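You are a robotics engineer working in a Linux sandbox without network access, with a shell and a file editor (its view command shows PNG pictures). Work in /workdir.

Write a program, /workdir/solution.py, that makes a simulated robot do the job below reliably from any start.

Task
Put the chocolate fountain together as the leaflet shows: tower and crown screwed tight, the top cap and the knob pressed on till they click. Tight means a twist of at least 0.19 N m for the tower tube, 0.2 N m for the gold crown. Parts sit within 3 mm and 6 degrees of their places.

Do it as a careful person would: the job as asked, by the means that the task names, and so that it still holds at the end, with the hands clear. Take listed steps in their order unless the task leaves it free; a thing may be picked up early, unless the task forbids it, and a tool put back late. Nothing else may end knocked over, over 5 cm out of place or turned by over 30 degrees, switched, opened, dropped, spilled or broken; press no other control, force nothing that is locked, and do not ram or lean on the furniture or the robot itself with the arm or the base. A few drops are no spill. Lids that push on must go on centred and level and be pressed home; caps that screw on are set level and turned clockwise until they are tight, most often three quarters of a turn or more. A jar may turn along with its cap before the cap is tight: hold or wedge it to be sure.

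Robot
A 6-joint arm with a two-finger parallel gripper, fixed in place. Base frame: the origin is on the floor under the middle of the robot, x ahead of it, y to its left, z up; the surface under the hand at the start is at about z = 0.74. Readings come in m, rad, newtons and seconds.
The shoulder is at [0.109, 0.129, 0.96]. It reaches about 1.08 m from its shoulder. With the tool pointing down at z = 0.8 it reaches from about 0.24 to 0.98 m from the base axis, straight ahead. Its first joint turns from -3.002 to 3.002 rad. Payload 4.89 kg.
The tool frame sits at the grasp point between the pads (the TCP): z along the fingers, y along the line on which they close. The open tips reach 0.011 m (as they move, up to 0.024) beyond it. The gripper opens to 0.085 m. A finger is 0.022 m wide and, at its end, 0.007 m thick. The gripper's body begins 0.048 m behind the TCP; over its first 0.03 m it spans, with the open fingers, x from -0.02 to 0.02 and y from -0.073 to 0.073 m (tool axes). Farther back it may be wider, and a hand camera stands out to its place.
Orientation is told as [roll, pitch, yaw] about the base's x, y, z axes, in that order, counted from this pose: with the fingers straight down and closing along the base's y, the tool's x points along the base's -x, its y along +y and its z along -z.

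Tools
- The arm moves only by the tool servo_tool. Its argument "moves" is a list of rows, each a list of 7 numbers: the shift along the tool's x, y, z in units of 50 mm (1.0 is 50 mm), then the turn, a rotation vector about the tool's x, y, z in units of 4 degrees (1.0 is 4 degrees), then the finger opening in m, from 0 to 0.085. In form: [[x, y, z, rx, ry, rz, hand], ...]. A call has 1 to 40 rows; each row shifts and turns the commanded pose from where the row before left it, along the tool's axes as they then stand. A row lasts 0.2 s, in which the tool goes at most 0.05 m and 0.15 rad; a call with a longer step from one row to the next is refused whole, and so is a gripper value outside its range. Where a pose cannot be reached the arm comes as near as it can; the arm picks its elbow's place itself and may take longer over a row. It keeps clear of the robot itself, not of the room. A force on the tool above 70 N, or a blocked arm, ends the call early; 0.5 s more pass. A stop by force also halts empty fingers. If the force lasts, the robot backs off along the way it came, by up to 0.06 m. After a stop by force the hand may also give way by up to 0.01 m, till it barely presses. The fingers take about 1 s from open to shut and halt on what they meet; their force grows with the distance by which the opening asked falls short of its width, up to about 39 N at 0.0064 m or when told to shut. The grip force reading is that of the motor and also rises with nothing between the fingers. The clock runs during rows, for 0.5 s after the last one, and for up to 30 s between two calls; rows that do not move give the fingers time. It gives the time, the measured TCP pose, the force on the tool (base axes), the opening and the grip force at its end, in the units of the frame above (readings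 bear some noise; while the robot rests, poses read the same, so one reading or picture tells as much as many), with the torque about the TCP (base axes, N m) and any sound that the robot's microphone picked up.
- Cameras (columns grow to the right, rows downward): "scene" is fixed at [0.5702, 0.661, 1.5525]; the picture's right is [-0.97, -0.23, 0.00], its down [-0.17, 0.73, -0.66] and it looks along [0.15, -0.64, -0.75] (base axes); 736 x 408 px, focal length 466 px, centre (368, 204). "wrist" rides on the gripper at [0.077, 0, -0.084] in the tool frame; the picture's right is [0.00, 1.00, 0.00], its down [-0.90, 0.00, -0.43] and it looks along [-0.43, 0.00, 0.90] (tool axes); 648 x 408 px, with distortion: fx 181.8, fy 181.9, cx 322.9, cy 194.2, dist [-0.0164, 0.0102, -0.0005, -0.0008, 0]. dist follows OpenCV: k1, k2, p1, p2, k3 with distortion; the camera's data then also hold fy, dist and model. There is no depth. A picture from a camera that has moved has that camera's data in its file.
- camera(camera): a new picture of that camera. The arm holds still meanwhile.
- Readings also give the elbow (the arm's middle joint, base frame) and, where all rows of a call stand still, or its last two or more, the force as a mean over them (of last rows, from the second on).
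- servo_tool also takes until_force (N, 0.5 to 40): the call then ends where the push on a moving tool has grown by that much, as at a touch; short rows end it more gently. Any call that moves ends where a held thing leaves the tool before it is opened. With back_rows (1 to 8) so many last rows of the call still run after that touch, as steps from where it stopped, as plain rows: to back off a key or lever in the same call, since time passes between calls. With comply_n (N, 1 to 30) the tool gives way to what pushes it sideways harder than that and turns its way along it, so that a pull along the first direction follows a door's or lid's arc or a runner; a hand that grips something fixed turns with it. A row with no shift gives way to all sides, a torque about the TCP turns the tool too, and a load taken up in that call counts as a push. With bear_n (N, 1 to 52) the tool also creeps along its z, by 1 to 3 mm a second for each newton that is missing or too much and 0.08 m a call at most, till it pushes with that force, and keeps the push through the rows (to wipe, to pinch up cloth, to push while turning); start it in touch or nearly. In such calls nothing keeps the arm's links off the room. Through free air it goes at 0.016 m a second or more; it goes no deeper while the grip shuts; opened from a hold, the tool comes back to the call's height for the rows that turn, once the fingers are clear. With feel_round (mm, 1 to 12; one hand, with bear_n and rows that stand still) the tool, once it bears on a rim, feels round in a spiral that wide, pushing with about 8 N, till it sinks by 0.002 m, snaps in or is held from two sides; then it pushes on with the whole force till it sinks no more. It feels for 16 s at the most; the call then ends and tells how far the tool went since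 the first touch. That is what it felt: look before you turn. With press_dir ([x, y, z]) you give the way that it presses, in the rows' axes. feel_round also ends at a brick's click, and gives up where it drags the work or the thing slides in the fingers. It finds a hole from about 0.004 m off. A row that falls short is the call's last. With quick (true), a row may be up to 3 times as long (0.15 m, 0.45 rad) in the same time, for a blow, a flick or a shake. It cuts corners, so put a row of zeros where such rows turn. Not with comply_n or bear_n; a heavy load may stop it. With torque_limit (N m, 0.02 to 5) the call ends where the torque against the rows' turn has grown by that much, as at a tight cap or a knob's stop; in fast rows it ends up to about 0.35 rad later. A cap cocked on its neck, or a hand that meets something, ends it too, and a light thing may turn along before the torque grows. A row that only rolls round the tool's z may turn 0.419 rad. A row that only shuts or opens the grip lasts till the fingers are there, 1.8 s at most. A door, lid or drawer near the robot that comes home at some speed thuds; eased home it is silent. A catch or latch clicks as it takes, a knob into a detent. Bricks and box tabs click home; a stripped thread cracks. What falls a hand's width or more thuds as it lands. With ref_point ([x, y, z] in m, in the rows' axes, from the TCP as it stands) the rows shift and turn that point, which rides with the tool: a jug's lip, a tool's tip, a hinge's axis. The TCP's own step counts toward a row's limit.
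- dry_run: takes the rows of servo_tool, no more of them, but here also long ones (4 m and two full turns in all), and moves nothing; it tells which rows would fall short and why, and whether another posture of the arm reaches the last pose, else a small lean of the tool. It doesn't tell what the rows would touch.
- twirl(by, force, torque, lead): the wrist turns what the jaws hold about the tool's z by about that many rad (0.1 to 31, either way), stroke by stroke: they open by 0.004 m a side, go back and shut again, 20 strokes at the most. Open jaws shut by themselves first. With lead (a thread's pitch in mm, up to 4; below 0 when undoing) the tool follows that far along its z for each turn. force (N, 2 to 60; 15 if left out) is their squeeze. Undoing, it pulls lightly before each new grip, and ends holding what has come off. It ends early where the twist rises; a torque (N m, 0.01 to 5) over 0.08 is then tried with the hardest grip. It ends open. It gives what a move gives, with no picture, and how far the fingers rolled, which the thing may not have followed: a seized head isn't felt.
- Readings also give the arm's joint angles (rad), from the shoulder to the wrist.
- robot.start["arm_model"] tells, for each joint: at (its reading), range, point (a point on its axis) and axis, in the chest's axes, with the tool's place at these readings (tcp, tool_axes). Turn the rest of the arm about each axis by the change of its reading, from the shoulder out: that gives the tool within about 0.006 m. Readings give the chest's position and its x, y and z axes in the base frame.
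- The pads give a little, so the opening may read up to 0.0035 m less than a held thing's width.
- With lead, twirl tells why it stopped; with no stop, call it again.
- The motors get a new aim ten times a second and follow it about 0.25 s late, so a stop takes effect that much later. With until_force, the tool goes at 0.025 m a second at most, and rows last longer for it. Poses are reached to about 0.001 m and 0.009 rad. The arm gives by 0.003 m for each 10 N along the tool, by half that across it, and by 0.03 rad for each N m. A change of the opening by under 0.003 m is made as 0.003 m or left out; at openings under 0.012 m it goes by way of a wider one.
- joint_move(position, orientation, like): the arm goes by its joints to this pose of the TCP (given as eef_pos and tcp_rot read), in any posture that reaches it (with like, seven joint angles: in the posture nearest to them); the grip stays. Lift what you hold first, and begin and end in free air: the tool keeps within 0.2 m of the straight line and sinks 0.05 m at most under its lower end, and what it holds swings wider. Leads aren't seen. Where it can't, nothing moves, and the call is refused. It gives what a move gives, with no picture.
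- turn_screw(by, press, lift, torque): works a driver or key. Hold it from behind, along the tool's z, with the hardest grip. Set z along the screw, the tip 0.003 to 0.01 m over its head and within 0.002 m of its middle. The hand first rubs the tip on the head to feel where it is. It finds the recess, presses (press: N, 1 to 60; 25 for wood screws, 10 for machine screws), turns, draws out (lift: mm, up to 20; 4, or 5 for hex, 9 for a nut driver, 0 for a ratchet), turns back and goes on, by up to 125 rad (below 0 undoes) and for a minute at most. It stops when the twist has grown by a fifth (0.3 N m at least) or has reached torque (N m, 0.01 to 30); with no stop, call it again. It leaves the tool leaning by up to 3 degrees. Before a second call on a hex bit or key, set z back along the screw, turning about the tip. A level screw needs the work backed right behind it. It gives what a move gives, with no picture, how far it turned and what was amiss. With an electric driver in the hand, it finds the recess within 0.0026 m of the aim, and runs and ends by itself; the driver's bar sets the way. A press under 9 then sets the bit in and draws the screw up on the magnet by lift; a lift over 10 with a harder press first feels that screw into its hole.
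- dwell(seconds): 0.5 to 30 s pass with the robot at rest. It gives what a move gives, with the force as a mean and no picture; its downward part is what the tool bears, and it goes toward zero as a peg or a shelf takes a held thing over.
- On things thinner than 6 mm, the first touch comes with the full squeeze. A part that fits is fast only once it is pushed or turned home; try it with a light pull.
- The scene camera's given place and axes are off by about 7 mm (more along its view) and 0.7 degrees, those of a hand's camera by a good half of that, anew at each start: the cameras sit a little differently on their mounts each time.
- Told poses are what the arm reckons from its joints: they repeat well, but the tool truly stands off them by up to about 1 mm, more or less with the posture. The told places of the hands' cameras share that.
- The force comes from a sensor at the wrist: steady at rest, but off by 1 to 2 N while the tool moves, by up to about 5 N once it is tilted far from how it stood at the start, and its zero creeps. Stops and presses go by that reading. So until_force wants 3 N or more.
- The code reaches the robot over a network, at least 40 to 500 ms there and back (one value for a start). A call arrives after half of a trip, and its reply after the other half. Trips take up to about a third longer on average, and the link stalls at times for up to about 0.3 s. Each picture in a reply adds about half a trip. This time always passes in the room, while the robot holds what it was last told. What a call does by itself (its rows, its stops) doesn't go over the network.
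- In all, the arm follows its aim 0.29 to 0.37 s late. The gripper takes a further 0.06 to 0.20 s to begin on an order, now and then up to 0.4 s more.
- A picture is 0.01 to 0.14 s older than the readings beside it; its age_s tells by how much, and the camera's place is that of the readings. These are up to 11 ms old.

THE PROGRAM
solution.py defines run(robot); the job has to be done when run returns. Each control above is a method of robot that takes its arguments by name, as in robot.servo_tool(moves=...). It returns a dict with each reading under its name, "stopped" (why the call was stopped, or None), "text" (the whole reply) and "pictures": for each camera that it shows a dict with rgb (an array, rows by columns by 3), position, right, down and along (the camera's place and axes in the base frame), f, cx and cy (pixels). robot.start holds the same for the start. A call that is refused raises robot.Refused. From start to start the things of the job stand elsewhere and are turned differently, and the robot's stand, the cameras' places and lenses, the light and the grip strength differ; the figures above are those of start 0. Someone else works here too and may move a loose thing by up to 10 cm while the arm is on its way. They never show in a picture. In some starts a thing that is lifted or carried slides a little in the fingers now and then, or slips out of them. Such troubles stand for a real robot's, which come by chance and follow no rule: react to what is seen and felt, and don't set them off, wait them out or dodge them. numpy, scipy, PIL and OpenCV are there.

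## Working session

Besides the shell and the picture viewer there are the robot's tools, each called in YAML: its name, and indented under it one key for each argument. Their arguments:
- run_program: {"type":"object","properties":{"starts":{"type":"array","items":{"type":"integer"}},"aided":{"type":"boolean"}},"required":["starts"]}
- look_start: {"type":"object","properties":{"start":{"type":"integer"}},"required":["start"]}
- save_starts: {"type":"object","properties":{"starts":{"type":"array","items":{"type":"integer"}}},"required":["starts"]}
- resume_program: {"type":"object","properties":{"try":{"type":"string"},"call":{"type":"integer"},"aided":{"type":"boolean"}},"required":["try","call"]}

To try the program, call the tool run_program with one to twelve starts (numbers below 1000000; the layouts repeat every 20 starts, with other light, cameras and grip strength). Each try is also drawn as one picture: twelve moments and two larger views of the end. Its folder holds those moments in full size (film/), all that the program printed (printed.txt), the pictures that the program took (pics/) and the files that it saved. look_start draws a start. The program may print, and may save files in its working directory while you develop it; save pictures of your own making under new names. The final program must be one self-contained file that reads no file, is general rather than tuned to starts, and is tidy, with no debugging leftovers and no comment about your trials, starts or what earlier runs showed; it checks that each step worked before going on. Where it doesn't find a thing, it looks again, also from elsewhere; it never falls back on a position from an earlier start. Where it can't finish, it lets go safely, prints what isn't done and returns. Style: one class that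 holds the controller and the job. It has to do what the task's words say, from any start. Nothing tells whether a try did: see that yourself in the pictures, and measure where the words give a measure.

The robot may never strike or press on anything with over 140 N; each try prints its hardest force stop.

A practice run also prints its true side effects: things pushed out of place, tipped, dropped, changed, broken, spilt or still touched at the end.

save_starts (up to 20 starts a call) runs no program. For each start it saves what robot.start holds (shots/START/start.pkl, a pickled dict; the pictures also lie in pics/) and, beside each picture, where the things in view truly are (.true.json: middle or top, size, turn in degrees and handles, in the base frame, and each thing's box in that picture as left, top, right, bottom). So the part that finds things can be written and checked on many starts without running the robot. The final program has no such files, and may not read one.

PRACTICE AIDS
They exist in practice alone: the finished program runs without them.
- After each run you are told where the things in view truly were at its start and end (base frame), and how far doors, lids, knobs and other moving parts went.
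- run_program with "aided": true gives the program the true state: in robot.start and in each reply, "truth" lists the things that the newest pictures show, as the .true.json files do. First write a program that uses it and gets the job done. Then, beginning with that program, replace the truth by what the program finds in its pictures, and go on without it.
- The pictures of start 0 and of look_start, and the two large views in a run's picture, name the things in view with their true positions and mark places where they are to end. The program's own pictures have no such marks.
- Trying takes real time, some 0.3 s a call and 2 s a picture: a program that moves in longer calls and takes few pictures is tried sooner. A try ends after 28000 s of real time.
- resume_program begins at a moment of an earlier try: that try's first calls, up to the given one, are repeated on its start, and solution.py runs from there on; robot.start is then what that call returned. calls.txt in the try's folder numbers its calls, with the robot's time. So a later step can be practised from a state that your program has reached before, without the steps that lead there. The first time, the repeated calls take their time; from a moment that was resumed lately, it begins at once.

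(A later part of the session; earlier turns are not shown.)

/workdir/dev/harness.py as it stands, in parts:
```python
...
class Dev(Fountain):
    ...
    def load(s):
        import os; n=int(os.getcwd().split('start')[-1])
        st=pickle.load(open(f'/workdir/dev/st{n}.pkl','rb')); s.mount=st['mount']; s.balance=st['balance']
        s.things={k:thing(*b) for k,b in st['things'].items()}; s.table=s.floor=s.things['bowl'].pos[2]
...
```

```bash
cd /workdir && sed -n 800,1200p dev/fountain.py; cat solution.py; cat dev/harness.py
```

```text
        return max(fits, key=lambda body: body.score * (1 - 0.25 * ramp(self.afloat(body), 0.0015, 0.006)))

    def candidates(self, kind, views, places, count, lying=False):
        """Fitted poses of a part at the places that look most like it."""
        form = SHAPES[kind]
        turns = about('z', np.arange(0, 360, 6) * DEG) @ about('y', np.pi / 2) if lying else np.eye(3)[None]
        rest = form.section[:, 0].max() + 0.003 if lying else form.height / 2 + 0.006
        centres, rot = np.repeat(places + rest * UP, len(turns), 0), np.tile(turns, (len(places), 1, 1))
        pos = centres - rot @ form.middle
        scores, found = self.sweep(kind, views, pos, rot, 1.5), []
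        for _ in range(min(count, len(scores))):
            best = scores.argmax()
            found.append(self.refine(thing(kind, pos[best], rot[best]), views, (8 if form.height > 0.1 else 28) * DEG))
            scores[(np.linalg.norm(centres - centres[best], axis=1) < 0.015) & (rot[:, :, 2] @ rot[best, :, 2] > 0.9)] = -1
        return found

    def search(self, name, views, centre, half):
        """The best fit of a part in a rectangle of the table that no other part has taken."""
        kind, box = PARTS[name].kind, self.things['control box']
        others = [body for other, body in self.things.items() if other != name and other in PARTS]
        views = self.without(views, [self.things[fixed] for fixed in ('bowl', 'control box', 'leaflet') if fixed in self.things])
        long = SHAPES[kind].height > 0.1
        places = self.busy(views, self.grid(centre, half, 0.008 if long else 0.003, box.rot), 0.3 if long else 0.15)
        for body in others:
            if body.shape.height < 0.1:
                places = places[np.linalg.norm(places[:, :2] - middle(body)[:2], axis=1) > 0.8 * body.shape.section[:, 0].max()]
        found = self.candidates(kind, views, places, 4, lying=long)
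        if long:
            board, peg = PEGS[name]
            board = self.things[board]
            found.append(self.refine(thing(kind, board.pos + board.rot @ peg, board.rot), views, DEG))
        return max(found, key=lambda body: self.likeness(body, self.nearest(views, middle(body), 6)))

    def survey(self):
        """Finds the base, what stands round it and the parts."""
        scene = self.view(self.robot.start['pictures']['scene'], False)
        bowl = self.things['bowl'] = self.spot_bowl(scene)
        leaflet = self.things['leaflet'] = self.spot_leaflet([scene])
        views = self.calibrate()
        bowl = self.things['bowl']
        self.table = bowl.pos[2]
        box = self.things['control box'] = self.spot_box(views)
        views += self.overview()
        self.things['leaflet'] = self.best_upright('leaflet', views, self.grid(leaflet.pos, (0.04, 0.04), 0.008)[:, None],
                                                   heading(leaflet.rot) + np.arange(-6, 7, 2) * DEG, 2,
                                                   [0.03, 0.03, 0.002, 0.005, 0.005, 0.1], 2)
        clear = self.without(views, [bowl, self.things['leaflet']])
        boards = [self.spot_board(kind, side, clear) for kind, side in (('tier board', 1), ('peg board', -1))]
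        self.adjust([bowl, *boards], views, STANDING, (2, 1.5, 1.2, 1.2, 1.2), calibrate=True)
        self.table = bowl.pos[2]
        box.pos = bowl.pos.copy()
        for board in boards:
            board.pos[2] = self.table
            self.things[board.kind] = board
        for name, (board, peg) in PEGS.items():
            self.things[name + ' peg'] = thing('peg', self.things[board].pos + self.things[board].rot @ peg)
        self.take_stock(views)
        self.floor = self.table

    def take_stock(self, views):
        box = self.things['control box']
        for name in ('knob', 'cap', 'crown', 'large tier', 'middle tier', 'small tier', 'lower spacer', 'upper spacer', 'guard', 'auger', 'tube'):
            self.things[name] = self.search(name, views, box.pos + box.rot @ [0.01, 0, 0], (0.26, 0.5))

    def locate(self, name):
        """Measures a loose part from two sides, following it if it was moved. Returns the views."""
        spec = PARTS[name]
        for _ in range(4):
            body, views = self.things[name], []
            for _ in range(2):
                seen = self.peer(middle(body), 0.16 + body.shape.reach / 2, views, skip=[name, name + ' peg'])
                views += [seen] if seen else []
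            found = self.refine(body, views, (8 if body.shape.height > 0.1 else 16) * DEG)
            if views and min(self.score(found, [seen]) for seen in views) > spec.sure * 0.8 and found.score > spec.sure:
                self.things[name] = found
                return views
            self.things[name] = self.search(name, views[-1:], middle(body), (0.13, 0.13))
        raise Unfinished(f'the {name} was not found')

    # ------------------------------------------------------------------ picking up

    def seat(self, name):
        """Where a part's foot is to end."""
        box = self.things['control box']
        return self.things['bowl'].pos + box.rot @ [-0.128 if name == 'knob' else 0, 0, PARTS[name].seat]

    def holds(self, name):
        """The tool's poses in a part's frame at which the pads pinch it, and what each costs."""
        spec, long = PARTS[name], PARTS[name].kind in PEGS
        body, balls = thing(spec.kind, np.zeros(3)), hand_balls(spec.width + 0.002)
        for lean, low, shallow in product(np.arange(-105, 106, 7.5) * DEG, spec.grips, (False, True)):
            rot, corner = DOWNWARD @ about('y', lean), HALF_PAD * (abs(np.sin(lean)) + abs(np.cos(lean)))
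            pinch = np.array([shallow * np.sign(lean) * (corner - 0.006), 0, low + corner])
            pos = pinch - rot[:, 2] * (finger_tip(spec.width) - HALF_PAD)
            clear = (distance(body, pos + balls[:, :3] @ rot.T) - balls[:, 3]).min() > -0.001
            if clear and not (shallow and abs(lean) < (44 if long else 74) * DEG):
                cost = {'auger': 8, 'tube': 0.3}.get(name, 1.5) * lean ** 2 + 0.6 * shallow
                yield Record(pos=pos, rot=rot, lean=lean, cost=cost)

    @staticmethod
    def strain(q, gaps, wanted):
        """A cost for postures that are near the arm's limits or near other things."""
        return (np.square(np.maximum(0.7 - q[..., 2], 0) / 0.4) + np.square(np.maximum(np.abs(q[..., 5]) - 2.6, 0) / 0.3)
                + np.square(np.maximum(np.abs(q[..., 4] - np.pi / 2) - 0.7, 0) / 0.3) + 3 * np.square(np.maximum(1 - gaps / wanted, 0)))

    def picks(self, name):
        """All ways to take hold of a part and lift it."""
        body, spec, skip, holds = self.things[name], PARTS[name], [name, name + ' peg'], list(self.holds(name))
        turned = body.rot @ SIDES
        pos = np.concatenate([body.pos + turned @ hold.pos for hold in holds])
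        rot = np.concatenate([turned @ hold.rot for hold in holds])
        left, least = np.arange(len(pos)), np.ones(len(pos))
        for lift in (0, 0.025, 0.05):
            least[left] = np.minimum(least[left], self.room(pos[left] + lift * UP, rot[left], hand_balls(spec.width), skip) + 0.002)
            left = left[least[left] > 0.003]
        pos, rot, q = pos[left], rot[left], self.inverse(pos[left], rot[left])
        way_in = pos - np.array([0, 0.3, 0.6, 1])[:, None, None] * STANDOFF * rot[..., 2]
        openings, costs = spec.width + np.array([0.026, 0.016, 0.009]), []
        for opening, price in zip(openings, (0, 0.4, 1.2)):
            gaps = np.minimum(least[left], self.room(way_in, rot, hand_balls(opening), skip).min(0))
            costs.append(np.where(gaps > 0.002, price + self.strain(q, gaps, 0.01), np.inf))
        costs += 0.1 * np.abs(q - self.joints).sum(1)
        return [Record(hold=holds[k // len(SIDES)], side=k % len(SIDES), posture=posture, opening=openings[cost.argmin()],
                       cost=cost.min() + holds[k // len(SIDES)].cost)
                for k, posture, cost in zip(left, q, costs.T) if np.isfinite(cost.min())]

    def placings(self, name, hold):
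        """For each side from which a part held that way can be put on: the posture above, the fall and the cost."""
        spec, frame = PARTS[name], self.things['control box'].rot
        rises, balls = np.linspace(spec.mouth + HOVER - spec.seat, 0, 14), hand_balls(spec.width + 0.008)
        pos, rot = self.seat(name) + frame @ SIDES @ hold.pos, frame @ SIDES @ hold.rot
        path = pos + rises[:, None, None] * UP
        gaps = np.minimum.accumulate(self.room(path, rot, balls, [name]), 0)
        needed = 0.0015 if spec.width < 0.045 and name != 'tube' else 0.004
        lowest = np.maximum((gaps > needed).sum(0) - 1, 0)
        falls, q = rises[lowest], self.inverse(path[0], rot)
        way_out = self.room(path[lowest, np.arange(len(SIDES))] - STANDOFF * rot[..., 2], rot, balls, [name])
        cost = self.strain(q, np.minimum(gaps[0], way_out), 0.012) + np.square(falls / 0.055) + (name == 'tube') * falls / 0.008
        longest = max(spec.mouth - spec.seat - 0.03, 0) if name in RINGS else 0.06 if name == 'tube' else 0
        return q, falls, np.where((gaps[0] > needed) & (way_out > needed) & (falls <= longest), cost, np.inf)

    def plans(self, name):
        """Ways to pick a part up and put it on, cheapest first."""
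        found = []
        for plan in sorted(self.picks(name), key=lambda plan: plan.cost):
            if len(found) > 20 and plan.cost > min(other.cost for other in found):
                break
            if not hasattr(plan.hold, 'placings'):
                plan.hold.placings = self.placings(name, plan.hold)
            postures, falls, costs = plan.hold.placings
            costs = costs + 0.1 * np.nan_to_num(np.abs(postures - plan.posture).sum(1))
            if name == 'auger':
                costs[(np.arange(len(SIDES)) - plan.side) % (len(SIDES) // 4) > 0] = np.inf
            best = costs.argmin()
            if np.isfinite(costs[best]):
                plan.above, plan.fall, plan.cost = postures[best], falls[best], plan.cost + costs[best]
                found.append(plan)
        return sorted(found, key=lambda plan: plan.cost)

    def pick_up(self, name, views):
        """Takes a part that has just been measured. Returns the plan, or None if it isn't in the hand."""
        spec = PARTS[name]

        def pose():
            body = self.things[name]
            return body.pos + body.rot @ SIDES[plan.side] @ plan.hold.pos, body.rot @ SIDES[plan.side] @ plan.hold.rot

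        for plan in self.plans(name)[:12]:
            pos, rot = pose()
            self.opening = plan.opening
            if self.travel(self.inverse(pos - STANDOFF * rot[:, 2], rot)):
                break
        else:
            raise Unfinished(f'the {name} is out of reach')
        self.plan = plan
        seen = self.look()
        body = self.fit(self.things[name], views + [seen], [0.003, 0.003, 0.003, 0.05, 0.05, 0.05], (2, 1.5, 1.2, 1.2))
        if self.score(body, [seen]) < spec.sure * 0.6:
            return None
        self.things[name] = body
        pos, rot = pose()
        self.move(pos - 0.025 * rot[:, 2], rot)
        if not self.move(pos, rot, until_force=5):
            self.move(self.pos - STANDOFF * rot[:, 2])
            return None
        self.settle(pos, rot)
        self.grip(0)
        if abs(self.width - spec.width + 0.0015) > 0.005:
            self.let_go()
            return None
        del self.things[name]
        hold = plan.hold
        self.held = thing(spec.kind, -hold.pos @ hold.rot, (SIDES[plan.side] @ hold.rot).T)
        self.move(self.pos + 0.05 * UP, step=0.02)
        return plan

    def let_go(self, back=STANDOFF):
        self.held = None
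        self.grip(self.width + 0.011)
        self.move(self.pos - back * self.rot[:, 2], step=0.02)

    # ------------------------------------------------------------------ putting on

    def in_hand(self):
        """The held part in the base frame."""
        return thing(self.held.kind, self.pos + self.rot @ self.held.pos, self.rot @ self.held.rot)

    def measure_held(self):
        """Looks how the part sits between the fingers; returns the fit's score."""
        seen, known = self.look(), self.in_hand()
        long = known.shape.height > 0.1
        kept = self.fit(known, [seen], [0.001, 0.0003, 0.001, 0.01 if long else 0.004, 0.04, 0.004], (2.5, 2, 1.5, 1.2), self.rot)
        slips = np.array(list(product(np.arange(-9, 10, 1.5) * MM, np.arange(-4, 17, 2) * MM, np.arange(-24, 25, 1.5 if long else 4) * DEG)))
        pinch, twist = self.pos + 0.01 * self.rot[:, 2], turn(slips[:, 2:] * self.rot[:, 1])
        pos = pinch + twist @ (known.pos - pinch) + slips[:, :2] @ self.rot[:, ::2].T
        best = self.sweep(known.kind, [seen], pos, twist @ known.rot, 0.7).argmax()
        slid = self.fit(thing(known.kind, pos[best], twist[best] @ known.rot), [seen], [0.003, 0.0003, 0.003, 0.01, 0.1, 0.004],
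                        (2.5, 2, 1.5, 1.2), self.rot)
        self.note('kept %.2f %s slid %.2f %s' % (kept.score, self.err(kept), slid.score, self.err(slid)))
        body = slid if slid.score > 1.1 * kept.score else kept
        self.held = thing(body.kind, (body.pos - self.pos) @ self.rot, self.rot.T @ body.rot)
        return body.score

    def weigh(self):
        """The force and torque at rest."""
        self.send(np.zeros((2, 6)))
        return self.force, self.torque

    def lower(self, name, fall):
        """Feels the held part down onto its place; tells whether it went all the way."""
        spec, seat = PARTS[name], self.seat(name)
        body = self.in_hand()
        level = upright(body.rot)
        if name == 'auger':
            off = heading(self.things['control box'].rot.T @ level)
            level = about('z', -((off + np.pi / 4) % (np.pi / 2) - np.pi / 4)) @ level
        rot = level @ self.held.rot.T
        goal = seat + fall * UP - rot @ self.held.pos
        self.settle(np.append(goal[:2], self.pos[2]), rot)
        centre, depth = goal[:2].copy(), goal[2] - (0 if fall else 0.004)
        for poke in POKES:
            if poke.any():
                self.move(self.pos + 0.003 * UP, rot)
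                self.move(np.append(centre + poke, self.pos[2]), rot)
            for force in (7, 12):
                through = self.move(np.append(centre + poke, depth), rot, step=0.02, until_force=force)
                short = self.pos[2] - goal[2]
                self.note(f'{name} short {short / MM:.1f} poke {(poke / MM).round(1)}')
                if through or short < 0.003:
                    return True
                if short + fall > spec.caught:
                    break
            else:
                return True
        return False

    def press(self):
        """Pushes down till something clicks."""
        for force in (15, 25, 35):
            self.move(self.pos - 0.012 * UP, step=0.002, until_force=force)
            self.show('press')
            if 'click' in self.reply['text']:
                return True
            self.move(self.pos + 0.003 * UP)
        return False

    def screw(self, name):
        """Turns a part clockwise from above till it is tight."""
        spec, body = PARTS[name], self.things[name]
        pos = body.pos + (spec.grips[-1] + finger_tip(spec.width)) * UP
        q = self.inverse(pos + STANDOFF * UP, DOWNWARD)
        q[5] = -2.9
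        self.opening = spec.width + 0.016
        if not self.travel(q):
            raise Unfinished(f'the {name} is out of reach')
        rot = self.forward(q).rot
        self.move(pos, rot, until_force=5)
        for stroke in range(5):
            self.settle(pos, rot)
            self.weigh()
            zero = self.torque[2]
            self.grip(0)
            self.show('gripped')
            while self.joints[5] < 2.6:
                count = min(int((2.8 - self.joints[5]) / 0.14), 14)
                ran = self.send(np.tile([0, 0, 0.003 * 0.14 / (2 * np.pi), 0, 0, 0.14], (count, 1)), torque_limit=0.1)
                self.show('turn')
                for step in range(0 if ran and self.torque[2] - zero < 0.1 else 20):
                    self.send(np.array([[0, 0, 0, 0, 0, 0.035]]))
                    self.note('fine %.2f q6 %.2f z %.4f' % (self.torque[2] - zero, self.joints[5], self.pos[2]))
                    if self.torque[2] - zero > 0.3:
                        body.pos[2] += self.pos[2] - pos[2]
                        self.let_go()
                        return True
                    if self.joints[5] > 2.95 or step > 5 and self.torque[2] - zero < 0.08:
                        break
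            self.grip(spec.width + 0.012)
            body.pos[2] += self.pos[2] - pos[2]
            pos[2] = self.pos[2]
            self.send(np.tile([0, 0, 0, 0, 0, (-2.9 - self.joints[5]) / 16], (16, 1)))
        self.let_go()
        return False

    def mount_part(self, name):
        for _ in range(4):
            plan = self.pick_up(name, self.locate(name))
            if plan:
                break
        else:
            raise Unfinished(f'the {name} could not be picked up')
        if not self.travel(plan.above):
            raise Unfinished(f'no way for the {name}')
        self.measure_held()
        done = self.lower(name, plan.fall)
        if name in ('cap', 'knob'):
            self.press()
        body = self.in_hand()
        self.let_go()
        self.things[name] = thing(body.kind, np.append(self.seat(name)[:2], body.pos[2] - plan.fall), upright(body.rot))
        if name in ('tube', 'crown'):
            self.screw(name)
        self.opening = OPEN
        self.peer(middle(self.things[name]), 0.18, skip=PARTS)
import sys; sys.path.insert(0,'/workdir/dev')
from harness import *
def run(robot):
    F=Dev(robot); F.load()
    for name in PARTS:
        F.mount_part(name)
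        print('   end',F.err(F.things[name]),'t',F.reply['time_s'],'#',F.calls-1)
import sys,pickle,time; sys.path.insert(0,'/workdir/dev')
from fountain import *
KIND={'auger':'auger','tower tube':'tube','pierced guard ring':'guard','large fountain tier':'large tier','middle fountain tier':'middle tier','small fountain tier':'small tier','black spacer':'spacer','gold crown':'crown','white top cap':'cap','red knob':'knob'}
SKIP=('time_s','eef_pos','tcp_rot','contact_force','torque','gripper_width','gripper_force','joint angles','elbow','chest position','chest axes',"joints allow a turn about the tool's z of")
class Dev(Fountain):
    n=0; verbose=False; truth=None; tag=''; calls=0
    def read(s,reply):
        super().read(reply); s.calls+=1
        if reply.get('truth'): s.truth=reply['truth']
        if s.verbose or (reply.get('stopped') and 'as much as was asked' not in reply['stopped'] and 'amount asked' not in reply['stopped']) or 'heard' in reply.get('text','') or 'out of reach' in reply.get('text',''): s.show('>')
    def note(s,t): print('  ',t,flush=True)
    def show(s,tag=''):
        o=s.reply; extra=[l[:150] for l in o['text'].split('\n') if l.split(':')[0] not in SKIP]
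        print('  ',tag or s.tag,'#%d'%(s.calls-1),'t',o['time_s'],'p',o['eef_pos'],'F',o['contact_force'],'T',o['torque'],'w',o['gripper_width'],'q6 %.2f'%s.joints[5],extra,flush=True)
    def err(s,b):
        T=[t for t in s.truth or [] if KIND.get(t['name'])==b.kind]
        if not T: return '?'
        t=min(T,key=lambda t:np.linalg.norm(middle(b)-t['centre']))
        return 'err %s tilt %.1f/%d z %.3f'%(((middle(b)-t['centre'])*1e3).round(1),angle_between(b.rot[:,2],UP)/DEG,t['tilt'],t['centre'][2])
    def view(s,picture,on_hand):
        seen=super().view(picture,on_hand); seen.n=s.n
        pic=dict(picture); rgb=pic.pop('rgb')
        cv2.imwrite('v%03d.png'%s.n,rgb[:,:,::-1])
        pickle.dump(dict(pic=pic,on_hand=on_hand,pos=s.pos,rot=s.rot,width=s.width,truth=s.reply.get('truth'),tag=s.tag,mount=s.mount.copy(),balance=s.balance,time=s.reply['time_s'],
            things={k:(b.kind,b.pos,b.rot) for k,b in s.things.items()},held=s.held and (s.held.kind,s.held.pos,s.held.rot)),open('v%03d.pkl'%s.n,'wb'))
        s.n+=1
        return seen
    def load(s):
        import os; n=int(os.getcwd().split('start')[-1])
        st=pickle.load(open(f'/workdir/dev/st{n}.pkl','rb')); s.mount=st['mount']; s.balance=st['balance']
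        s.things={k:thing(*b) for k,b in st['things'].items()}; s.table=s.floor=s.things['bowl'].pos[2]
    def locate(s,name):
        s.tag='locate '+name; V=super().locate(name); b=s.things[name]
        print(name,'v%d'%s.n,'located %.2f'%b.score,s.err(b),flush=True); return V
    def pick_up(s,name,views):
        s.tag='pick '+name; p=super().pick_up(name,views)
        print('   picked' if p else '   NOT picked','lean %.0f'%(s.plan.hold.lean/DEG),'w',s.width,'#',s.calls-1,flush=True); return p
    def measure_held(s):
        s.tag='held'; b=s.in_hand(); r=super().measure_held()
        print('   held v%d %.2f'%(s.n-1,r),'before',s.err(b),'after',s.err(s.in_hand()),flush=True); s.tag='after'; return r
```

View /workdir/start0/pics/000_scene.png

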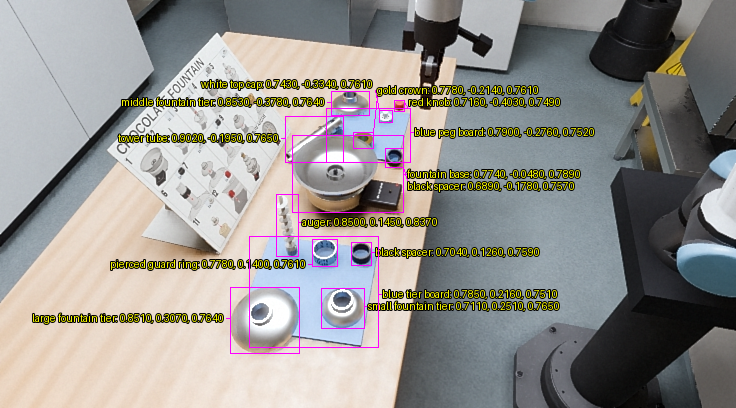

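```bash
cd /workdir && cat dev/off.py dev/see.py dev/ed.py dev/truth.py; cat /tmp/t13.py /tmp/t14.py /tmp/t16.py; ls runs | tail -30; cat runs/018_start12/printed.txt | cut -c1-220 | head -120
```

```text
import sys,pickle,time; sys.path.insert(0,'/workdir/dev')
from fountain import *
import fountain
from truth import *
class Fake:
    def __init__(s,st): s.start=pickle.load(open(f'/workdir/shots/{st%20}/start.pkl','rb'))
def true_axis(s):
    b=named(truth(s),'fountain base')[0]; y=np.radians(b['yaw']+90)
    return np.array([b['centre'][0]+0.03*np.cos(y),b['centre'][1]+0.03*np.sin(y),0.74]),y
def draw(F,seen,bodies,k=2,box=None,col=(0,0,255),mask=False):
    im=np.clip(seen.rgb[:,:,::-1],0,255).astype('u1').copy()
    if mask: im[seen.free==0]=im[seen.free==0]//2+np.array([60,0,0],'u1')
    x0,y0,x1,y1=box or (0,0,im.shape[1],im.shape[0])
    im=cv2.warpAffine(im,np.array([[k,0,-k*x0],[0,k,-k*y0]],float),(int((x1-x0)*k),int((y1-y0)*k)),flags=cv2.INTER_CUBIC)
    for b in bodies:
        P,T=F.outline(b,seen); px,vis=F.project(seen,P)
        for q in px[vis]: cv2.circle(im,(int((q.real-x0)*k*16),int((q.imag-y0)*k*16)),14,col,-1,cv2.LINE_AA,4)
    return im
def crop(F,seen,b,size=None,out=240,others=(),show=True):
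    c=b.pos+b.rot@b.shape.middle; px=F.project(seen,c[None])[0][0]
    if size is None: size=2.6*b.shape.reach*seen.lens[0,0]/max(((c-F.eye(seen)[0])@F.eye(seen)[1])[2],0.03)
    return cv2.resize(draw(F,seen,[b,*others] if show else [],out/size,(px.real-size/2,px.imag-size/2,px.real+size/2,px.imag+size/2)),(out,out))
def sheet(ims,cols,out='/tmp/v/a.png'):
    ims=list(ims)
    while len(ims)%cols: ims.append(ims[0]*0)
    cv2.imwrite(out,np.vstack([np.hstack(ims[i:i+cols]) for i in range(0,len(ims),cols)]))
def label(im,t): cv2.putText(im,str(t),(3,13),0,0.45,(0,0,0),3); cv2.putText(im,str(t),(3,13),0,0.45,(0,255,0),1); return im
import glob,os
KIND={'auger':'auger','tower tube':'tube','pierced guard ring':'guard','large fountain tier':'large tier','middle fountain tier':'middle tier','small fountain tier':'small tier','black spacer':'spacer','gold crown':'crown','white top cap':'cap','red knob':'knob'}
def rundir(s,pre='01[456]'): return sorted(glob.glob(f'/workdir/runs/{pre}_start{s}'))[-1]
def loadview(F,f,keep_mount=True):
    D=pickle.load(open(f,'rb')); F.pos,F.rot,F.width=D['pos'],D['rot'],D['width']
    if not keep_mount: F.mount=D['mount']
    v=F.view(dict(D['pic'],rgb=cv2.imread(f[:-3]+'png')[:,:,::-1]),D['on_hand']); v.tag=D['tag']; v.truth=D['truth']; v.D=D; v.n=int(f[-7:-4]); return v
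def loadrun(F,d,tags=None):
    out=[]
    for f in sorted(glob.glob(d+'/v*.pkl')):
        if tags is None or pickle.load(open(f,'rb'))['tag'].split()[0] in tags: out.append(loadview(F,f))
    return out
def yawof(b): return np.degrees(np.arctan2(b.rot[1,0],b.rot[0,0]))
def wrap(a): return (a+180)%360-180
def setup(s,tags=('scene','cal','over')):
    F=Fountain(Fake(s)); st=pickle.load(open(f'/tmp/st{s}.pkl','rb')); F.mount=st['mount']; F.balance=st['balance']
    F.things={k:thing(*b) for k,b in st['things'].items()}
    return F,loadrun(F,rundir(s),tags)
def closeviews(s,V):
    G={}
    for v in V:
        if v.tag.startswith('close'): G.setdefault(v.tag,[]).append(v)
    for tag,W in G.items():
        w=tag.split(); k=' '.join(w[1:-2]); xy=np.array(w[-2:],float)
        t=[t for t in truth(s) if KIND.get(t['name'])==k and np.allclose(t['centre'][:2],xy,atol=1e-3)][0]
        now=[u for u in W[-1].truth if u['name']==t['name'] and np.allclose(u['centre'],t['centre'],atol=2e-3)]
        if now: yield k,t,W
def rhmap(F,b,views,rs,hs):
    a=np.arange(48)*np.pi/24; R,H=np.meshgrid(rs,hs)
    P=np.stack([R[...,None]*np.cos(a),R[...,None]*np.sin(a),H[...,None]+0*a],-1)*MM@b.rot.T+b.pos; T=np.c_[-np.sin(a),np.cos(a),0*a]@b.rot.T
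    out=0
    for v in views:
        px,vis,n=F.project(v,P,T+0*P); px=px.reshape(-1,48); n=n.reshape(-1,48)*0.5
        g=lambda p:cv2.remap(v.rgb,p.real.astype('f4'),p.imag.astype('f4'),cv2.INTER_CUBIC)
        d=np.linalg.norm(g(px+n)-g(px-n),axis=2); out=out+(np.sqrt(d)*vis.reshape(-1,48)).mean(1).reshape(R.shape)
    return out
def cached(s,F=None):
    F=F or Fountain(Fake(s)); st=pickle.load(open(f'/workdir/dev/st{s}.pkl','rb')); F.mount=st['mount']; F.balance=st['balance']
    F.things={k:thing(*b) for k,b in st['things'].items()}; F.table=F.floor=F.things['bowl'].pos[2]
    return F
# see.py RUN n1 n2 ... [-c kind] : saved views with believed things drawn
import sys; sys.path.insert(0,'/workdir/dev')
from off import *
a=sys.argv[1:]; focus=None; raw=False
if '-r' in a: a.remove('-r'); raw=True
if '-c' in a: i=a.index('-c'); focus=a[i+1]; del a[i:i+2]
ims=[]
for w in a:
    if 'start' in w: d='/workdir/runs/'+w; F=Fountain(Fake(int(w.split('start')[1]))); continue
    v=loadview(F,d+'/v%03d.pkl'%int(w),False); B={k:thing(*b) for k,b in v.D['things'].items()}
    if v.D['held']: k,p,R=v.D['held']; B['held']=thing(k,F.pos+F.rot@p,F.rot@R)
    if focus: b=B.get(focus,B.get('held')); ims.append(label(crop(F,v,b,size=max(3.5*b.shape.reach*182/np.linalg.norm(middle(b)-F.eye(v)[0]),60),out=300,show=not raw),w+' '+v.tag))
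    else: ims.append(label(draw(F,v,[] if raw else [b for k,b in B.items()],1),w+' '+v.tag))
sheet(ims,min(len(ims),5 if focus else 2))
class Ed:
    def __init__(s,p='/workdir/dev/fountain.py'): s.p=p; s.s=open(p).read()
    def rep(s,a,b,c=1):
        assert s.s.count(a)>=1,a
        assert c==0 or s.s.count(a)==1,('many',a)
        s.s=s.s.replace(a,b)
    def between(s,a,b,new):
        i=s.s.index(a); j=s.s.index(b,i+1) if b else len(s.s)
        s.s=s.s[:i]+new+s.s[j:]
    def __enter__(s): return s
    def __exit__(s,t,*a):
        if t is None: open(s.p,'w').write(s.s)
import json,numpy as np
def truth(s):
    T={}
    for c in ('scene','wrist'):
        for t in json.load(open(f'/workdir/shots/{s%20}/pics/000_{c}.true.json'))['things']:
            T[(t['name'],tuple(t['centre']))]=t
    return list(T.values())
def named(T,n): return [t for t in T if t['name']==n]
import sys; sys.path.insert(0,'/workdir/dev')
from off import *
for s in map(int,sys.argv[1:]):
    F,V=setup(s,('cal','over')); t=time.time(); F.table=F.things['bowl'].pos[2]; F.things['control box'].pos=F.things['bowl'].pos.copy()
    for b in ('tier board','peg board'): F.things[b].pos[2]=F.table
    for name,(board,peg) in PEGS.items(): F.things[name+' peg']=thing('peg',F.things[board].pos+F.things[board].rot@peg)
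    F.take_stock(V); out=''
    for n,sp in PARTS.items():
        b=F.things[n]; T=[t for t in truth(s) if KIND.get(t['name'])==sp.kind]; e=[np.linalg.norm(middle(b)-t['centre']) for t in T]; i=np.argmin(e)
        out+=' %s %.2f %.0f %+.0f%s'%(n[:3],b.score,e[i]*1e3,np.degrees(angle_between(b.rot[:,2],UP))-T[i]['tilt'],'!!!' if e[i]>0.008 else '')
    print(s,out,round(time.time()-t),flush=True)
    pickle.dump(dict(mount=F.mount,balance=F.balance,things={k:(b.kind,b.pos,b.rot) for k,b in F.things.items()}),open(f'/workdir/dev/st{s}.pkl','wb'))
import sys; sys.path.insert(0,'/workdir/dev')
from off import *
for s in map(int,sys.argv[1:]):
    F=cached(s); t=time.time(); out=''
    for n,sp in PARTS.items():
        P=F.plans(n)
        if P: p=P[0]; out+=' %s %d/%.0f/%.0f c%.1f'%(n[:3],round(p.hold.lean/DEG),(p.opening-sp.width)*1e3,p.fall*1e3,p.cost)+(' n%d'%len(P) if len(P)<20 else '')
        else: out+=' %s NONE(%d)'%(n[:3],len(F.picks(n)))
        F.things[n]=thing(sp.kind,F.seat(n)-(0.006*UP if n=='tube' else 0))
        if n=='guard' and s!=11: break
    print(s,out,round(time.time()-t),flush=True)
import sys; sys.path.insert(0,'/workdir/dev')
from off import *
R={}; rng=np.random.default_rng(0)
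for s in map(int,sys.argv[1:]):
    F=cached(s); V=loadrun(F,rundir(s),('close',))
    for k,t,W in closeviews(s,V):
        b=min((b for b in F.things.values() if b.kind==k),key=lambda b:np.linalg.norm(middle(b)-t['centre']))
        if np.linalg.norm(middle(b)-t['centre'])>0.01: continue
        for j in range(2):
            long=b.shape.height>0.1; Rr=turn(rng.normal(0,(2 if long else 5)*DEG,3)*j)@b.rot; g=thing(k,middle(b)+rng.normal(0,0.002,3)*j-Rr@b.shape.middle,Rr)
            t0=time.time(); f=F.refine(g,W,(8 if long else 16)*DEG); e=(middle(f)-t['centre'])*1e3; dt=angle_between(f.rot[:,2],UP)/DEG-t['tilt']
            sc=[F.score(f,[v]) for v in W]
            R.setdefault(k,[]).append((np.hypot(*e[:2]),abs(e[2]),abs(dt),f.score,min(sc),F.likeness(f,W)/f.score,time.time()-t0))
            if np.linalg.norm(e)>3 or abs(dt)>3.5: print(s,k,j,e.round(1),round(dt,1),np.round(sc,2),[v.n for v in W])
for k,r in R.items(): r=np.array(r); print('%12s'%k,'med',np.median(r,0).round(2),'max',r[:,:3].max(0).round(1),'min',r[:,3:6].min(0).round(2))
008_start12
009_start12
010_start12
011_start12
012_start12
013_start12
014_start0
014_start13
014_start4
015_start1
015_start10
015_start11
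015_start12
015_start14
015_start2
015_start3
015_start5
015_start6
015_start7
015_start8
015_start9
016_start15
016_start16
016_start17
016_start18
016_start19
017_start0
017_start12
018_start0
018_start12
auger v2 located 0.58 err [ 1.1 -0.4 -0.1] tilt 0.3/0 z 0.837
   picked lean 0 w 0.0227 # 10
   kept 0.61 err [ 0.2 -1.3  1. ] tilt 0.7/1 z 0.920 slid 0.59 err [-0.4 -0.6 -1.2] tilt 0.8/1 z 0.920
   held v3 0.61 before err [-0.3 -1.   1.1] tilt 0.4/1 z 0.920 after err [ 0.2 -1.3  1. ] tilt 0.7/1 z 0.920
   auger short 0.4 poke [0. 0.]
   end err [-0.  -0.8  0.7] tilt 0.0/0 z 0.891 t 30.0 # 18
tube v7 located 0.70 err [ 0.2  0.  -0. ] tilt 0.2/0 z 0.834
   picked lean 0 w 0.0328 # 25
   kept 0.64 err [ 0.7 -0.4  0.2] tilt 0.3/0 z 1.081 slid 0.64 err [ 0.7 -0.5  0.3] tilt 0.4/0 z 1.081
   held v8 0.64 before err [ 0.6 -0.7 -0.6] tilt 0.1/0 z 1.081 after err [ 0.7 -0.4  0.2] tilt 0.3/0 z 1.081
   tube short 0.7 poke [0. 0.]
   gripped #39 t 70.4 p [0.7732, -0.087, 0.9697] F [-1.7, -2.1, -0.5] T [-0.02, -0.03, 0.0] w 0.0328 q6 -2.90 ['mean force: [-1.22, -1.19, -0.48]']
   turn #40 t 75.6 p [0.772, -0.0872, 0.9687] F [-6.5, -0.1, 2.5] T [0.06, -0.17, 0.05] w 0.0328 q6 -0.95 []
   turn #41 t 79.1 p [0.7725, -0.0861, 0.9678] F [-5.1, -0.5, 2.2] T [0.09, -0.05, 0.04] w 0.0328 q6 1.02 []
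   turn #42 t 82.3 p [0.773, -0.0866, 0.967] F [-0.5, -0.3, 2.3] T [0.07, -0.03, 0.04] w 0.0328 q6 2.69 []
   gripped #49 t 93.2 p [0.7732, -0.0872, 0.9654] F [-1.1, -1.1, -0.4] T [0.06, -0.06, 0.02] w 0.0335 q6 -2.90 ['mean force: [-0.72, -0.71, -0.39]']
   turn #50 t 96.7 p [0.7718, -0.0871, 0.9648] F [-4.3, -1.9, -0.7] T [0.09, -0.08, 0.05] w 0.0335 q6 -0.94 []
   turn #51 t 100.3 p [0.7726, -0.086, 0.9639] F [-2.7, 1.6, 0.9] T [0.06, 0.0, 0.05] w 0.0335 q6 1.02 []
   turn #52 t 103.4 p [0.7731, -0.0865, 0.9629] F [-0.5, -1.2, 2.4] T [0.12, -0.04, 0.03] w 0.0335 q6 2.69 []
   gripped #59 t 114.0 p [0.773, -0.0868, 0.962] F [-0.3, -0.6, 0.1] T [0.09, -0.04, 0.01] w 0.0341 q6 -2.90 ['mean force: [-0.24, -0.73, -0.18]']
   turn #60 t 116.7 p [0.7726, -0.0875, 0.9618] F [-0.7, -0.7, -0.5] T [0.1, -0.07, -0.11] w 0.0341 q6 -1.93 ['stopped in row 9: the torque grew by the amount asked; the commanded pose is now the measured one']
   fine 0.13 q6 -1.90 z 0.9618
   fine 0.16 q6 -1.87 z 0.9618
   fine 0.19 q6 -1.84 z 0.9617
   fine 0.20 q6 -1.80 z 0.9617
   fine 0.19 q6 -1.77 z 0.9617
   fine 0.17 q6 -1.73 z 0.9617
   fine 0.14 q6 -1.70 z 0.9617
   fine 0.06 q6 -1.66 z 0.9617
   turn #69 t 125.3 p [0.7723, -0.0873, 0.9617] F [-0.1, -0.7, 0.6] T [0.07, 0.02, -0.27] w 0.0328 q6 -1.53 ['stopped in row 3: the torque grew by the amount asked; the commanded pose is now the measured one']
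   fine 0.26 q6 -1.51 z 0.9617
   fine 0.29 q6 -1.48 z 0.9617
   fine 0.31 q6 -1.45 z 0.9617
   end err [-0.  -0.8 -1.1] tilt 0.0/0 z 0.888 t 132.3 # 75
guard v12 located 0.81 err [ 0.2 -0.8  0.3] tilt 0.1/0 z 0.761
   picked lean -45 w 0.0501 # 85
   kept 0.72 err [-0.1 -0.6  0.2] tilt 0.4/1 z 1.007 slid 0.49 err [14.3 -5.  -3.6] tilt 5.6/1 z 1.007
   held v13 0.72 before err [-0.  -0.7  0.4] tilt 0.2/1 z 1.007 after err [-0.1 -0.6  0.2] tilt 0.4/1 z 1.007
   guard short 0.7 poke [0. 0.]
   end err [ 1.  -0.8  1. ] tilt 0.0/0 z 0.815 t 174.8 # 91
large tier v17 located 0.77 err [ 0.7 -1.   0.5] tilt 4.8/5 z 0.762
   picked lean 30 w 0.0439 # 101
   kept 0.67 err [-0.1  0.1  0.2] tilt 0.9/1 z 1.009 slid 0.67 err [-0.1  0.1  0.2] tilt 0.8/1 z 1.009
   held v18 0.67 before err [ 0.3 -0.8  0.4] tilt 0.3/1 z 1.009 after err [-0.1  0.1  0.2] tilt 0.9/1 z 1.009
   large tier short 0.4 poke [0. 0.]
   end err [-0.   0.2  0.6] tilt 0.0/0 z 0.863 t 209.4 # 107
lower spacer v22 located 0.77 err [-0.4 -0.2  0.3] tilt 12.2/12 z 0.755
   picked lean 30 w 0.0408 # 117
   kept 0.47 err [-0.3 -0.4  0.5] tilt 0.9/0 z 1.004 slid 0.35 err [ -3.4   5.4 -10.3] tilt 18.9/0 z 1.004
   held v23 0.47 before err [-0.5 -0.1  0.3] tilt 0.5/0 z 1.004 after err [-0.3 -0.4  0.5] tilt 0.9/0 z 1.004
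   lower spacer short 0.7 poke [0. 0.]
   end err [-0.  -0.8  0.9] tilt 0.0/0 z 0.891 t 243.7 # 125
middle tier v27 located 0.84 err [ 0.3 -1.   0.1] tilt 0.4/0 z 0.765
   picked lean 0 w 0.0439 # 135
   kept 0.66 err [-0.1 -1.   1. ] tilt 0.9/0 z 1.011 slid 0.66 err [-0.1 -1.3  1.5] tilt 1.2/0 z 1.011
   held v28 0.66 before err [-0.1 -0.4 -0.2] tilt 0.1/0 z 1.011 after err [-0.1 -1.   1. ] tilt 0.9/0 z 1.011
   middle tier short 0.2 poke [0. 0.]
   end err [-0.  -0.8  0.5] tilt 0.0/0 z 0.905 t 277.1 # 143
upper spacer v32 located 0.84 err [ 0.1 -0.8  0.3] tilt 0.2/0 z 0.759
   picked lean 0 w 0.0412 # 150
   kept 0.63 err [ 0.4  0.2 -0.3] tilt 0.4/1 z 1.005 slid 0.49 err [ 5.1  4.4 -6.1] tilt 2.4/1 z 1.005
   held v33 0.63 before err [ 0.1 -0.2  0. ] tilt 0.2/1 z 1.005 after err [ 0.4  0.2 -0.3] tilt 0.4/1 z 1.005
   upper spacer short 0.3 poke [0. 0.]
   end err [-0.  -0.8  0.5] tilt 0.0/0 z 0.933 t 305.6 # 158
small tier v37 located 0.82 err [ 0.3 -0.1  0.4] tilt 0.3/0 z 0.765
   picked lean 0 w 0.0439 # 168
   kept 0.72 err [ 0.3 -1.1  0.9] tilt 1.7/1 z 1.010 slid 0.74 err [ 0.1 -0.8  0.2] tilt 2.0/1 z 1.010
   held v38 0.72 before err [ 0.5 -1.   1.7] tilt 0.0/1 z 1.010 after err [ 0.3 -1.1  0.9] tilt 1.7/1 z 1.010
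   small tier short 0.8 poke [0. 0.]
   end err [-0.  -0.8  1. ] tilt 0.0/0 z 0.947 t 338.6 # 176
crown v42 located 0.76 err [ 0.7 -0.4  0. ] tilt 13.2/14 z 0.758
   picked lean -15 w 0.0516 # 186
   kept 0.62 err [ 0.3 -0.8  0.3] tilt 0.6/1 z 1.008 slid 0.62 err [-0.1 -0.9  0.6] tilt 0.9/1 z 1.008
   held v43 0.62 before err [ 0.  -1.  -0.2] tilt 0.3/1 z 1.008 after err [ 0.3 -0.8  0.3] tilt 0.6/1 z 1.008
   crown short 5.4 poke [0. 0.]
   crown short 3.2 poke [0. 0.]
   gripped #201 t 382.9 p [0.7733, -0.0867, 1.0001] F [-0.2, -0.7, -0.5] T [0.09, -0.02, 0.0] w 0.0516 q6 -2.91 ['mean force: [-0.47, -0.84, -0.41]']
   turn #202 t 386.9 p [0.7723, -0.0869, 0.9995] F [-4.1, -1.2, 2.4] T [-0.2, -0.25, 0.04] w 0.0516 q6 -0.94 []
   turn #203 t 390.4 p [0.7726, -0.0863, 0.9988] F [-2.4, 1.4, 4.7] T [0.11, 0.01, 0.04] w 0.0516 q6 1.02 []
   turn #204 t 393.5 p [0.7731, -0.0864, 0.9981] F [-1.7, -0.8, 6.1] T [0.12, -0.12, 0.04] w 0.0516 q6 2.70 []
   gripped #209 t 403.0 p [0.7728, -0.0869, 0.9984] F [-0.7, -0.4, 0.0] T [0.05, -0.07, 0.0] w 0.0512 q6 -2.90 ['mean force: [-0.62, -0.62, -0.14]']
   turn #210 t 407.7 p [0.7723, -0.0869, 0.9978] F [-4.6, -2.2, 1.8] T [0.16, -0.07, 0.04] w 0.0512 q6 -0.94 []
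   turn #211 t 411.3 p [0.7727, -0.0864, 0.9969] F [-6.6, 0.4, 4.3] T [0.1, 0.0, 0.04] w 0.0512 q6 1.02 []
   turn #212 t 414.4 p [0.7728, -0.0866, 0.9964] F [-1.4, -1.4, 3.8] T [0.16, -0.04, 0.04] w 0.0512 q6 2.70 []
   gripped #216 t 422.6 p [0.773, -0.0869, 0.9949] F [0.1, -1.0, 3.3] T [0.14, 0.0, 0.01] w 0.0504 q6 -2.90 ['mean force: [-0.29, -0.64, 1.57]']
   turn #217 t 426.9 p [0.7723, -0.0869, 0.9941] F [-3.1, -2.3, 2.7] T [0.14, 0.03, 0.05] w 0.0504 q6 -0.94 []
   turn #218 t 430.6 p [0.7725, -0.0861, 0.9934] F [-4.7, 0.0, 4.8] T [0.13, -0.05, 0.05] w 0.0504 q6 1.02 []
   turn #219 t 432.8 p [0.7727, -0.0861, 0.9931] F [-0.5, -0.9, 0.7] T [0.15, -0.07, -0.15] w 0.0501 q6 1.91 ['stopped in row 8: the torque grew by the amount asked; the commanded pose is now the measured one']
   fine 0.20 q6 1.93 z 0.9931
   fine 0.24 q6 1.97 z 0.9931
   fine 0.28 q6 2.00 z 0.9931
   fine 0.33 q6 2.04 z 0.9931
   end err [-0.  -0.8 -3. ] tilt 0.0/0 z 0.977 t 440.8 # 226
cap v47 located 0.65 err [ 0.1 -0.8 -0.1] tilt 0.6/0 z 0.761
   picked lean 0 w 0.0156 # 236
   kept 0.31 err [ 0.5 -1.2 -1.1] tilt 0.4/1 z 1.018 slid 0.33 err [  3.7  -7.2 -12.9] tilt 23.0/1 z 1.018
   held v48 0.31 before err [ 0.1 -0.5 -1.3] tilt 0.1/1 z 1.018 after err [ 0.5 -1.2 -1.1] tilt 0.4/1 z 1.018
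   cap short 1.9 poke [0. 0.]
   > #242 t 467.9 p [0.7725, -0.0865, 1.0206] F [-0.7, -0.7, 0.4] T [0.13, -0.12, 0.02] w 0.0156 q6 0.77 ['heard: snap', "stopped in row 8: the force on the tool changed by as much as was asked; the commanded pose now li
   press #242 t 467.9 p [0.7725, -0.0865, 1.0206] F [-0.7, -0.7, 0.4] T [0.13, -0.12, 0.02] w 0.0156 q6 0.77 ['heard: snap', "stopped in row 8: the force on the tool changed by as much as was asked; the commanded pose no
   press #244 t 471.2 p [0.7725, -0.0865, 1.0205] F [-3.1, 0.3, 15.7] T [0.15, 0.06, -0.02] w 0.0156 q6 0.77 []
   press #246 t 474.5 p [0.7725, -0.0866, 1.0177] F [-3.4, 0.6, 27.8] T [0.08, 0.05, 0.01] w 0.0156 q6 0.77 []
   end err [-0.  -0.8 -3.4] tilt 0.0/0 z 0.997 t 480.8 # 250
knob v52 located 0.82 err [ 0.4 -0.7  0.7] tilt 0.5/0 z 0.749
   picked lean -15 w 0.0268 # 257
   kept 0.48 err [-0.3  0.2  1.6] tilt 3.6/6 z 0.807 slid 0.50 err [-0.  -0.   1.2] tilt 6.1/6 z 0.807
   held v53 0.48 before err [-0.1  0.1  2.1] tilt 0.3/6 z 0.807 after err [-0.3  0.2  1.6] tilt 3.6/6 z 0.807
   knob short -0.1 poke [0. 0.]
   > #263 t 510.3 p [0.6413, -0.0792, 0.8034] F [0.2, -1.3, 1.1] T [0.16, -0.01, 0.06] w 0.0264 q6 0.50 ['heard: snap', "stopped in row 7: the force on the tool changed by as much as was asked; the commanded pose now lie
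   press #263 t 510.3 p [0.6413, -0.0792, 0.8034] F [0.2, -1.3, 1.1] T [0.16, -0.01, 0.06] w 0.0264 q6 0.50 ['heard: snap', "stopped in row 7: the force on the tool changed by as much as was asked; the commanded pose now
   press #265 t 513.6 p [0.6414, -0.0792, 0.8035] F [-6.9, 0.8, 17.5] T [0.24, 0.02, 0.05] w 0.026 q6 0.50 []
   press #267 t 516.8 p [0.6414, -0.0791, 0.8032] F [-9.5, 2.5, 34.9] T [0.09, 0.2, 0.06] w 0.0264 q6 0.50 []
   end err [0.  0.2 0.8] tilt 0.0/0 z 0.780 t 523.4 # 271
```

```bash
cd /workdir && python3 - <<'E'
import json
T=json.load(open('shots/0/pics/000_scene.true.json'))
for t in T['things']: print(t)
print({k:v for k,v in T.items() if k!='things'})
E
cat runs/018_start12/calls.txt | sed -n 1,30p | cut -c1-200; ls runs/018_start12
```

```text
{'name': 'fountain base', 'centre': [0.774, -0.048, 0.789], 'size': [0.185, 0.245, 0.098], 'yaw': -90.0, 'tilt': 0, 'foot_top_z': [0.74, 0.838], 'box': [292, 135, 403, 212]}
{'name': 'auger', 'centre': [0.85, 0.145, 0.837], 'size': [0.024, 0.024, 0.178], 'yaw': -86.0, 'tilt': 0, 'foot_top_z': [0.748, 0.926], 'box': [276, 194, 298, 256]}
{'name': 'pierced guard ring', 'centre': [0.778, 0.14, 0.761], 'size': [0.049, 0.049, 0.026], 'yaw': -86.0, 'tilt': 0, 'foot_top_z': [0.748, 0.774], 'box': [312, 239, 337, 266]}
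{'name': 'large fountain tier', 'centre': [0.851, 0.307, 0.764], 'size': [0.128, 0.128, 0.034], 'yaw': -27.0, 'tilt': 6, 'foot_top_z': [0.74, 0.788], 'box': [230, 287, 299, 353]}
{'name': 'black spacer', 'centre': [0.704, 0.126, 0.759], 'size': [0.041, 0.041, 0.022], 'yaw': -111.0, 'tilt': 0, 'foot_top_z': [0.748, 0.77], 'box': [351, 242, 371, 265]}
{'name': 'middle fountain tier', 'centre': [0.853, -0.378, 0.764], 'size': [0.104, 0.104, 0.034], 'yaw': 61.0, 'tilt': 7, 'foot_top_z': [0.737, 0.79], 'box': [331, 91, 369, 115]}
{'name': 'black spacer', 'centre': [0.689, -0.178, 0.757], 'size': [0.041, 0.041, 0.022], 'yaw': 92.0, 'tilt': 18, 'foot_top_z': [0.738, 0.776], 'box': [385, 148, 403, 167]}
{'name': 'small fountain tier', 'centre': [0.711, 0.251, 0.765], 'size': [0.081, 0.081, 0.034], 'yaw': -86.0, 'tilt': 0, 'foot_top_z': [0.748, 0.782], 'box': [321, 288, 364, 328]}
{'name': 'tower tube', 'centre': [0.902, -0.195, 0.765], 'size': [0.04, 0.04, 0.172], 'yaw': 56.0, 'tilt': 96, 'foot_top_z': [0.736, 0.793], 'box': [285, 116, 343, 162]}
{'name': 'gold crown', 'centre': [0.778, -0.214, 0.761], 'size': [0.05, 0.05, 0.026], 'yaw': -90.0, 'tilt': 0, 'foot_top_z': [0.748, 0.774], 'box': [353, 132, 373, 148]}
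{'name': 'white top cap', 'centre': [0.743, -0.334, 0.761], 'size': [0.036, 0.036, 0.026], 'yaw': -4.0, 'tilt': 0, 'foot_top_z': [0.748, 0.774], 'box': [379, 110, 392, 122]}
{'name': 'red knob', 'centre': [0.716, -0.403, 0.749], 'size': [0.027, 0.027, 0.019], 'yaw': -166.0, 'tilt': 0, 'foot_top_z': [0.74, 0.759], 'box': [394, 100, 404, 111]}
{'name': 'blue peg board', 'centre': [0.79, -0.276, 0.752], 'size': [0.2, 0.22, 0.024], 'yaw': -90.0, 'tilt': 0, 'foot_top_z': [0.74, 0.764], 'box': [326, 108, 410, 162]}
{'name': 'blue tier board', 'centre': [0.785, 0.216, 0.751], 'size': [0.22, 0.24, 0.022], 'yaw': -86.0, 'tilt': 0, 'foot_top_z': [0.74, 0.762], 'box': [249, 236, 378, 347]}
{'time_s': 0.0}
1 2.9 s servo_tool
2 3.1 s camera
3 7.0 s servo_tool
4 7.1 s camera
5 8.6 s servo_tool
6 8.8 s camera
7 10.0 s servo_tool
8 11.7 s servo_tool
9 12.7 s servo_tool
10 13.6 s servo_tool
11 14.5 s servo_tool
12 16.1 s servo_tool
13 17.6 s servo_tool
14 20.4 s servo_tool
15 20.6 s camera
16 21.6 s servo_tool
17 22.6 s servo_tool
18 23.5 s servo_tool
19 25.9 s servo_tool
20 27.1 s servo_tool
21 28.6 s servo_tool
22 30.0 s servo_tool
23 30.1 s camera
24 32.8 s servo_tool
25 32.9 s camera
26 34.7 s servo_tool
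27 34.9 s camera
28 37.2 s servo_tool
29 37.3 s camera
30 38.8 s servo_tool
calls.txt
film
film.png
pics
printed.txt
solution.py
v000.pkl
v000.png
v001.pkl
v001.png
v002.pkl
v002.png
v003.pkl
v003.png
v004.pkl
v004.png
v005.pkl
v005.png
v006.pkl
v006.png
v007.pkl
v007.png
v008.pkl
v008.png
v009.pkl
v009.png
v010.pkl
v010.png
v011.pkl
v011.png
v012.pkl
v012.png
v013.pkl
v013.png
v014.pkl
v014.png
v015.pkl
v015.png
v016.pkl
v016.png
v017.pkl
v017.png
v018.pkl
v018.png
v019.pkl
v019.png
v020.pkl
v020.png
v021.pkl
v021.png
v022.pkl
v022.png
v023.pkl
v023.png
v024.pkl
v024.png
v025.pkl
v025.png
v026.pkl
v026.png
v027.pkl
v027.png
v028.pkl
v028.png
v029.pkl
v029.png
v030.pkl
v030.png
v031.pkl
v031.png
v032.pkl
v032.png
v033.pkl
v033.png
v034.pkl
v034.png
v035.pkl
v035.png
v036.pkl
v036.png
v037.pkl
v037.png
v038.pkl
v038.png
v039.pkl
v039.png
v040.pkl
v040.png
v041.pkl
v041.png
v042.pkl
v042.png
v043.pkl
v043.png
v044.pkl
v044.png
v045.pkl
v045.png
v046.pkl
v046.png
v047.pkl
v047.png
v048.pkl
v048.png
v049.pkl
v049.png
v050.pkl
v050.png
v051.pkl
v051.png
v052.pkl
v052.png
v053.pkl
v053.png
v054.pkl
v054.png
```

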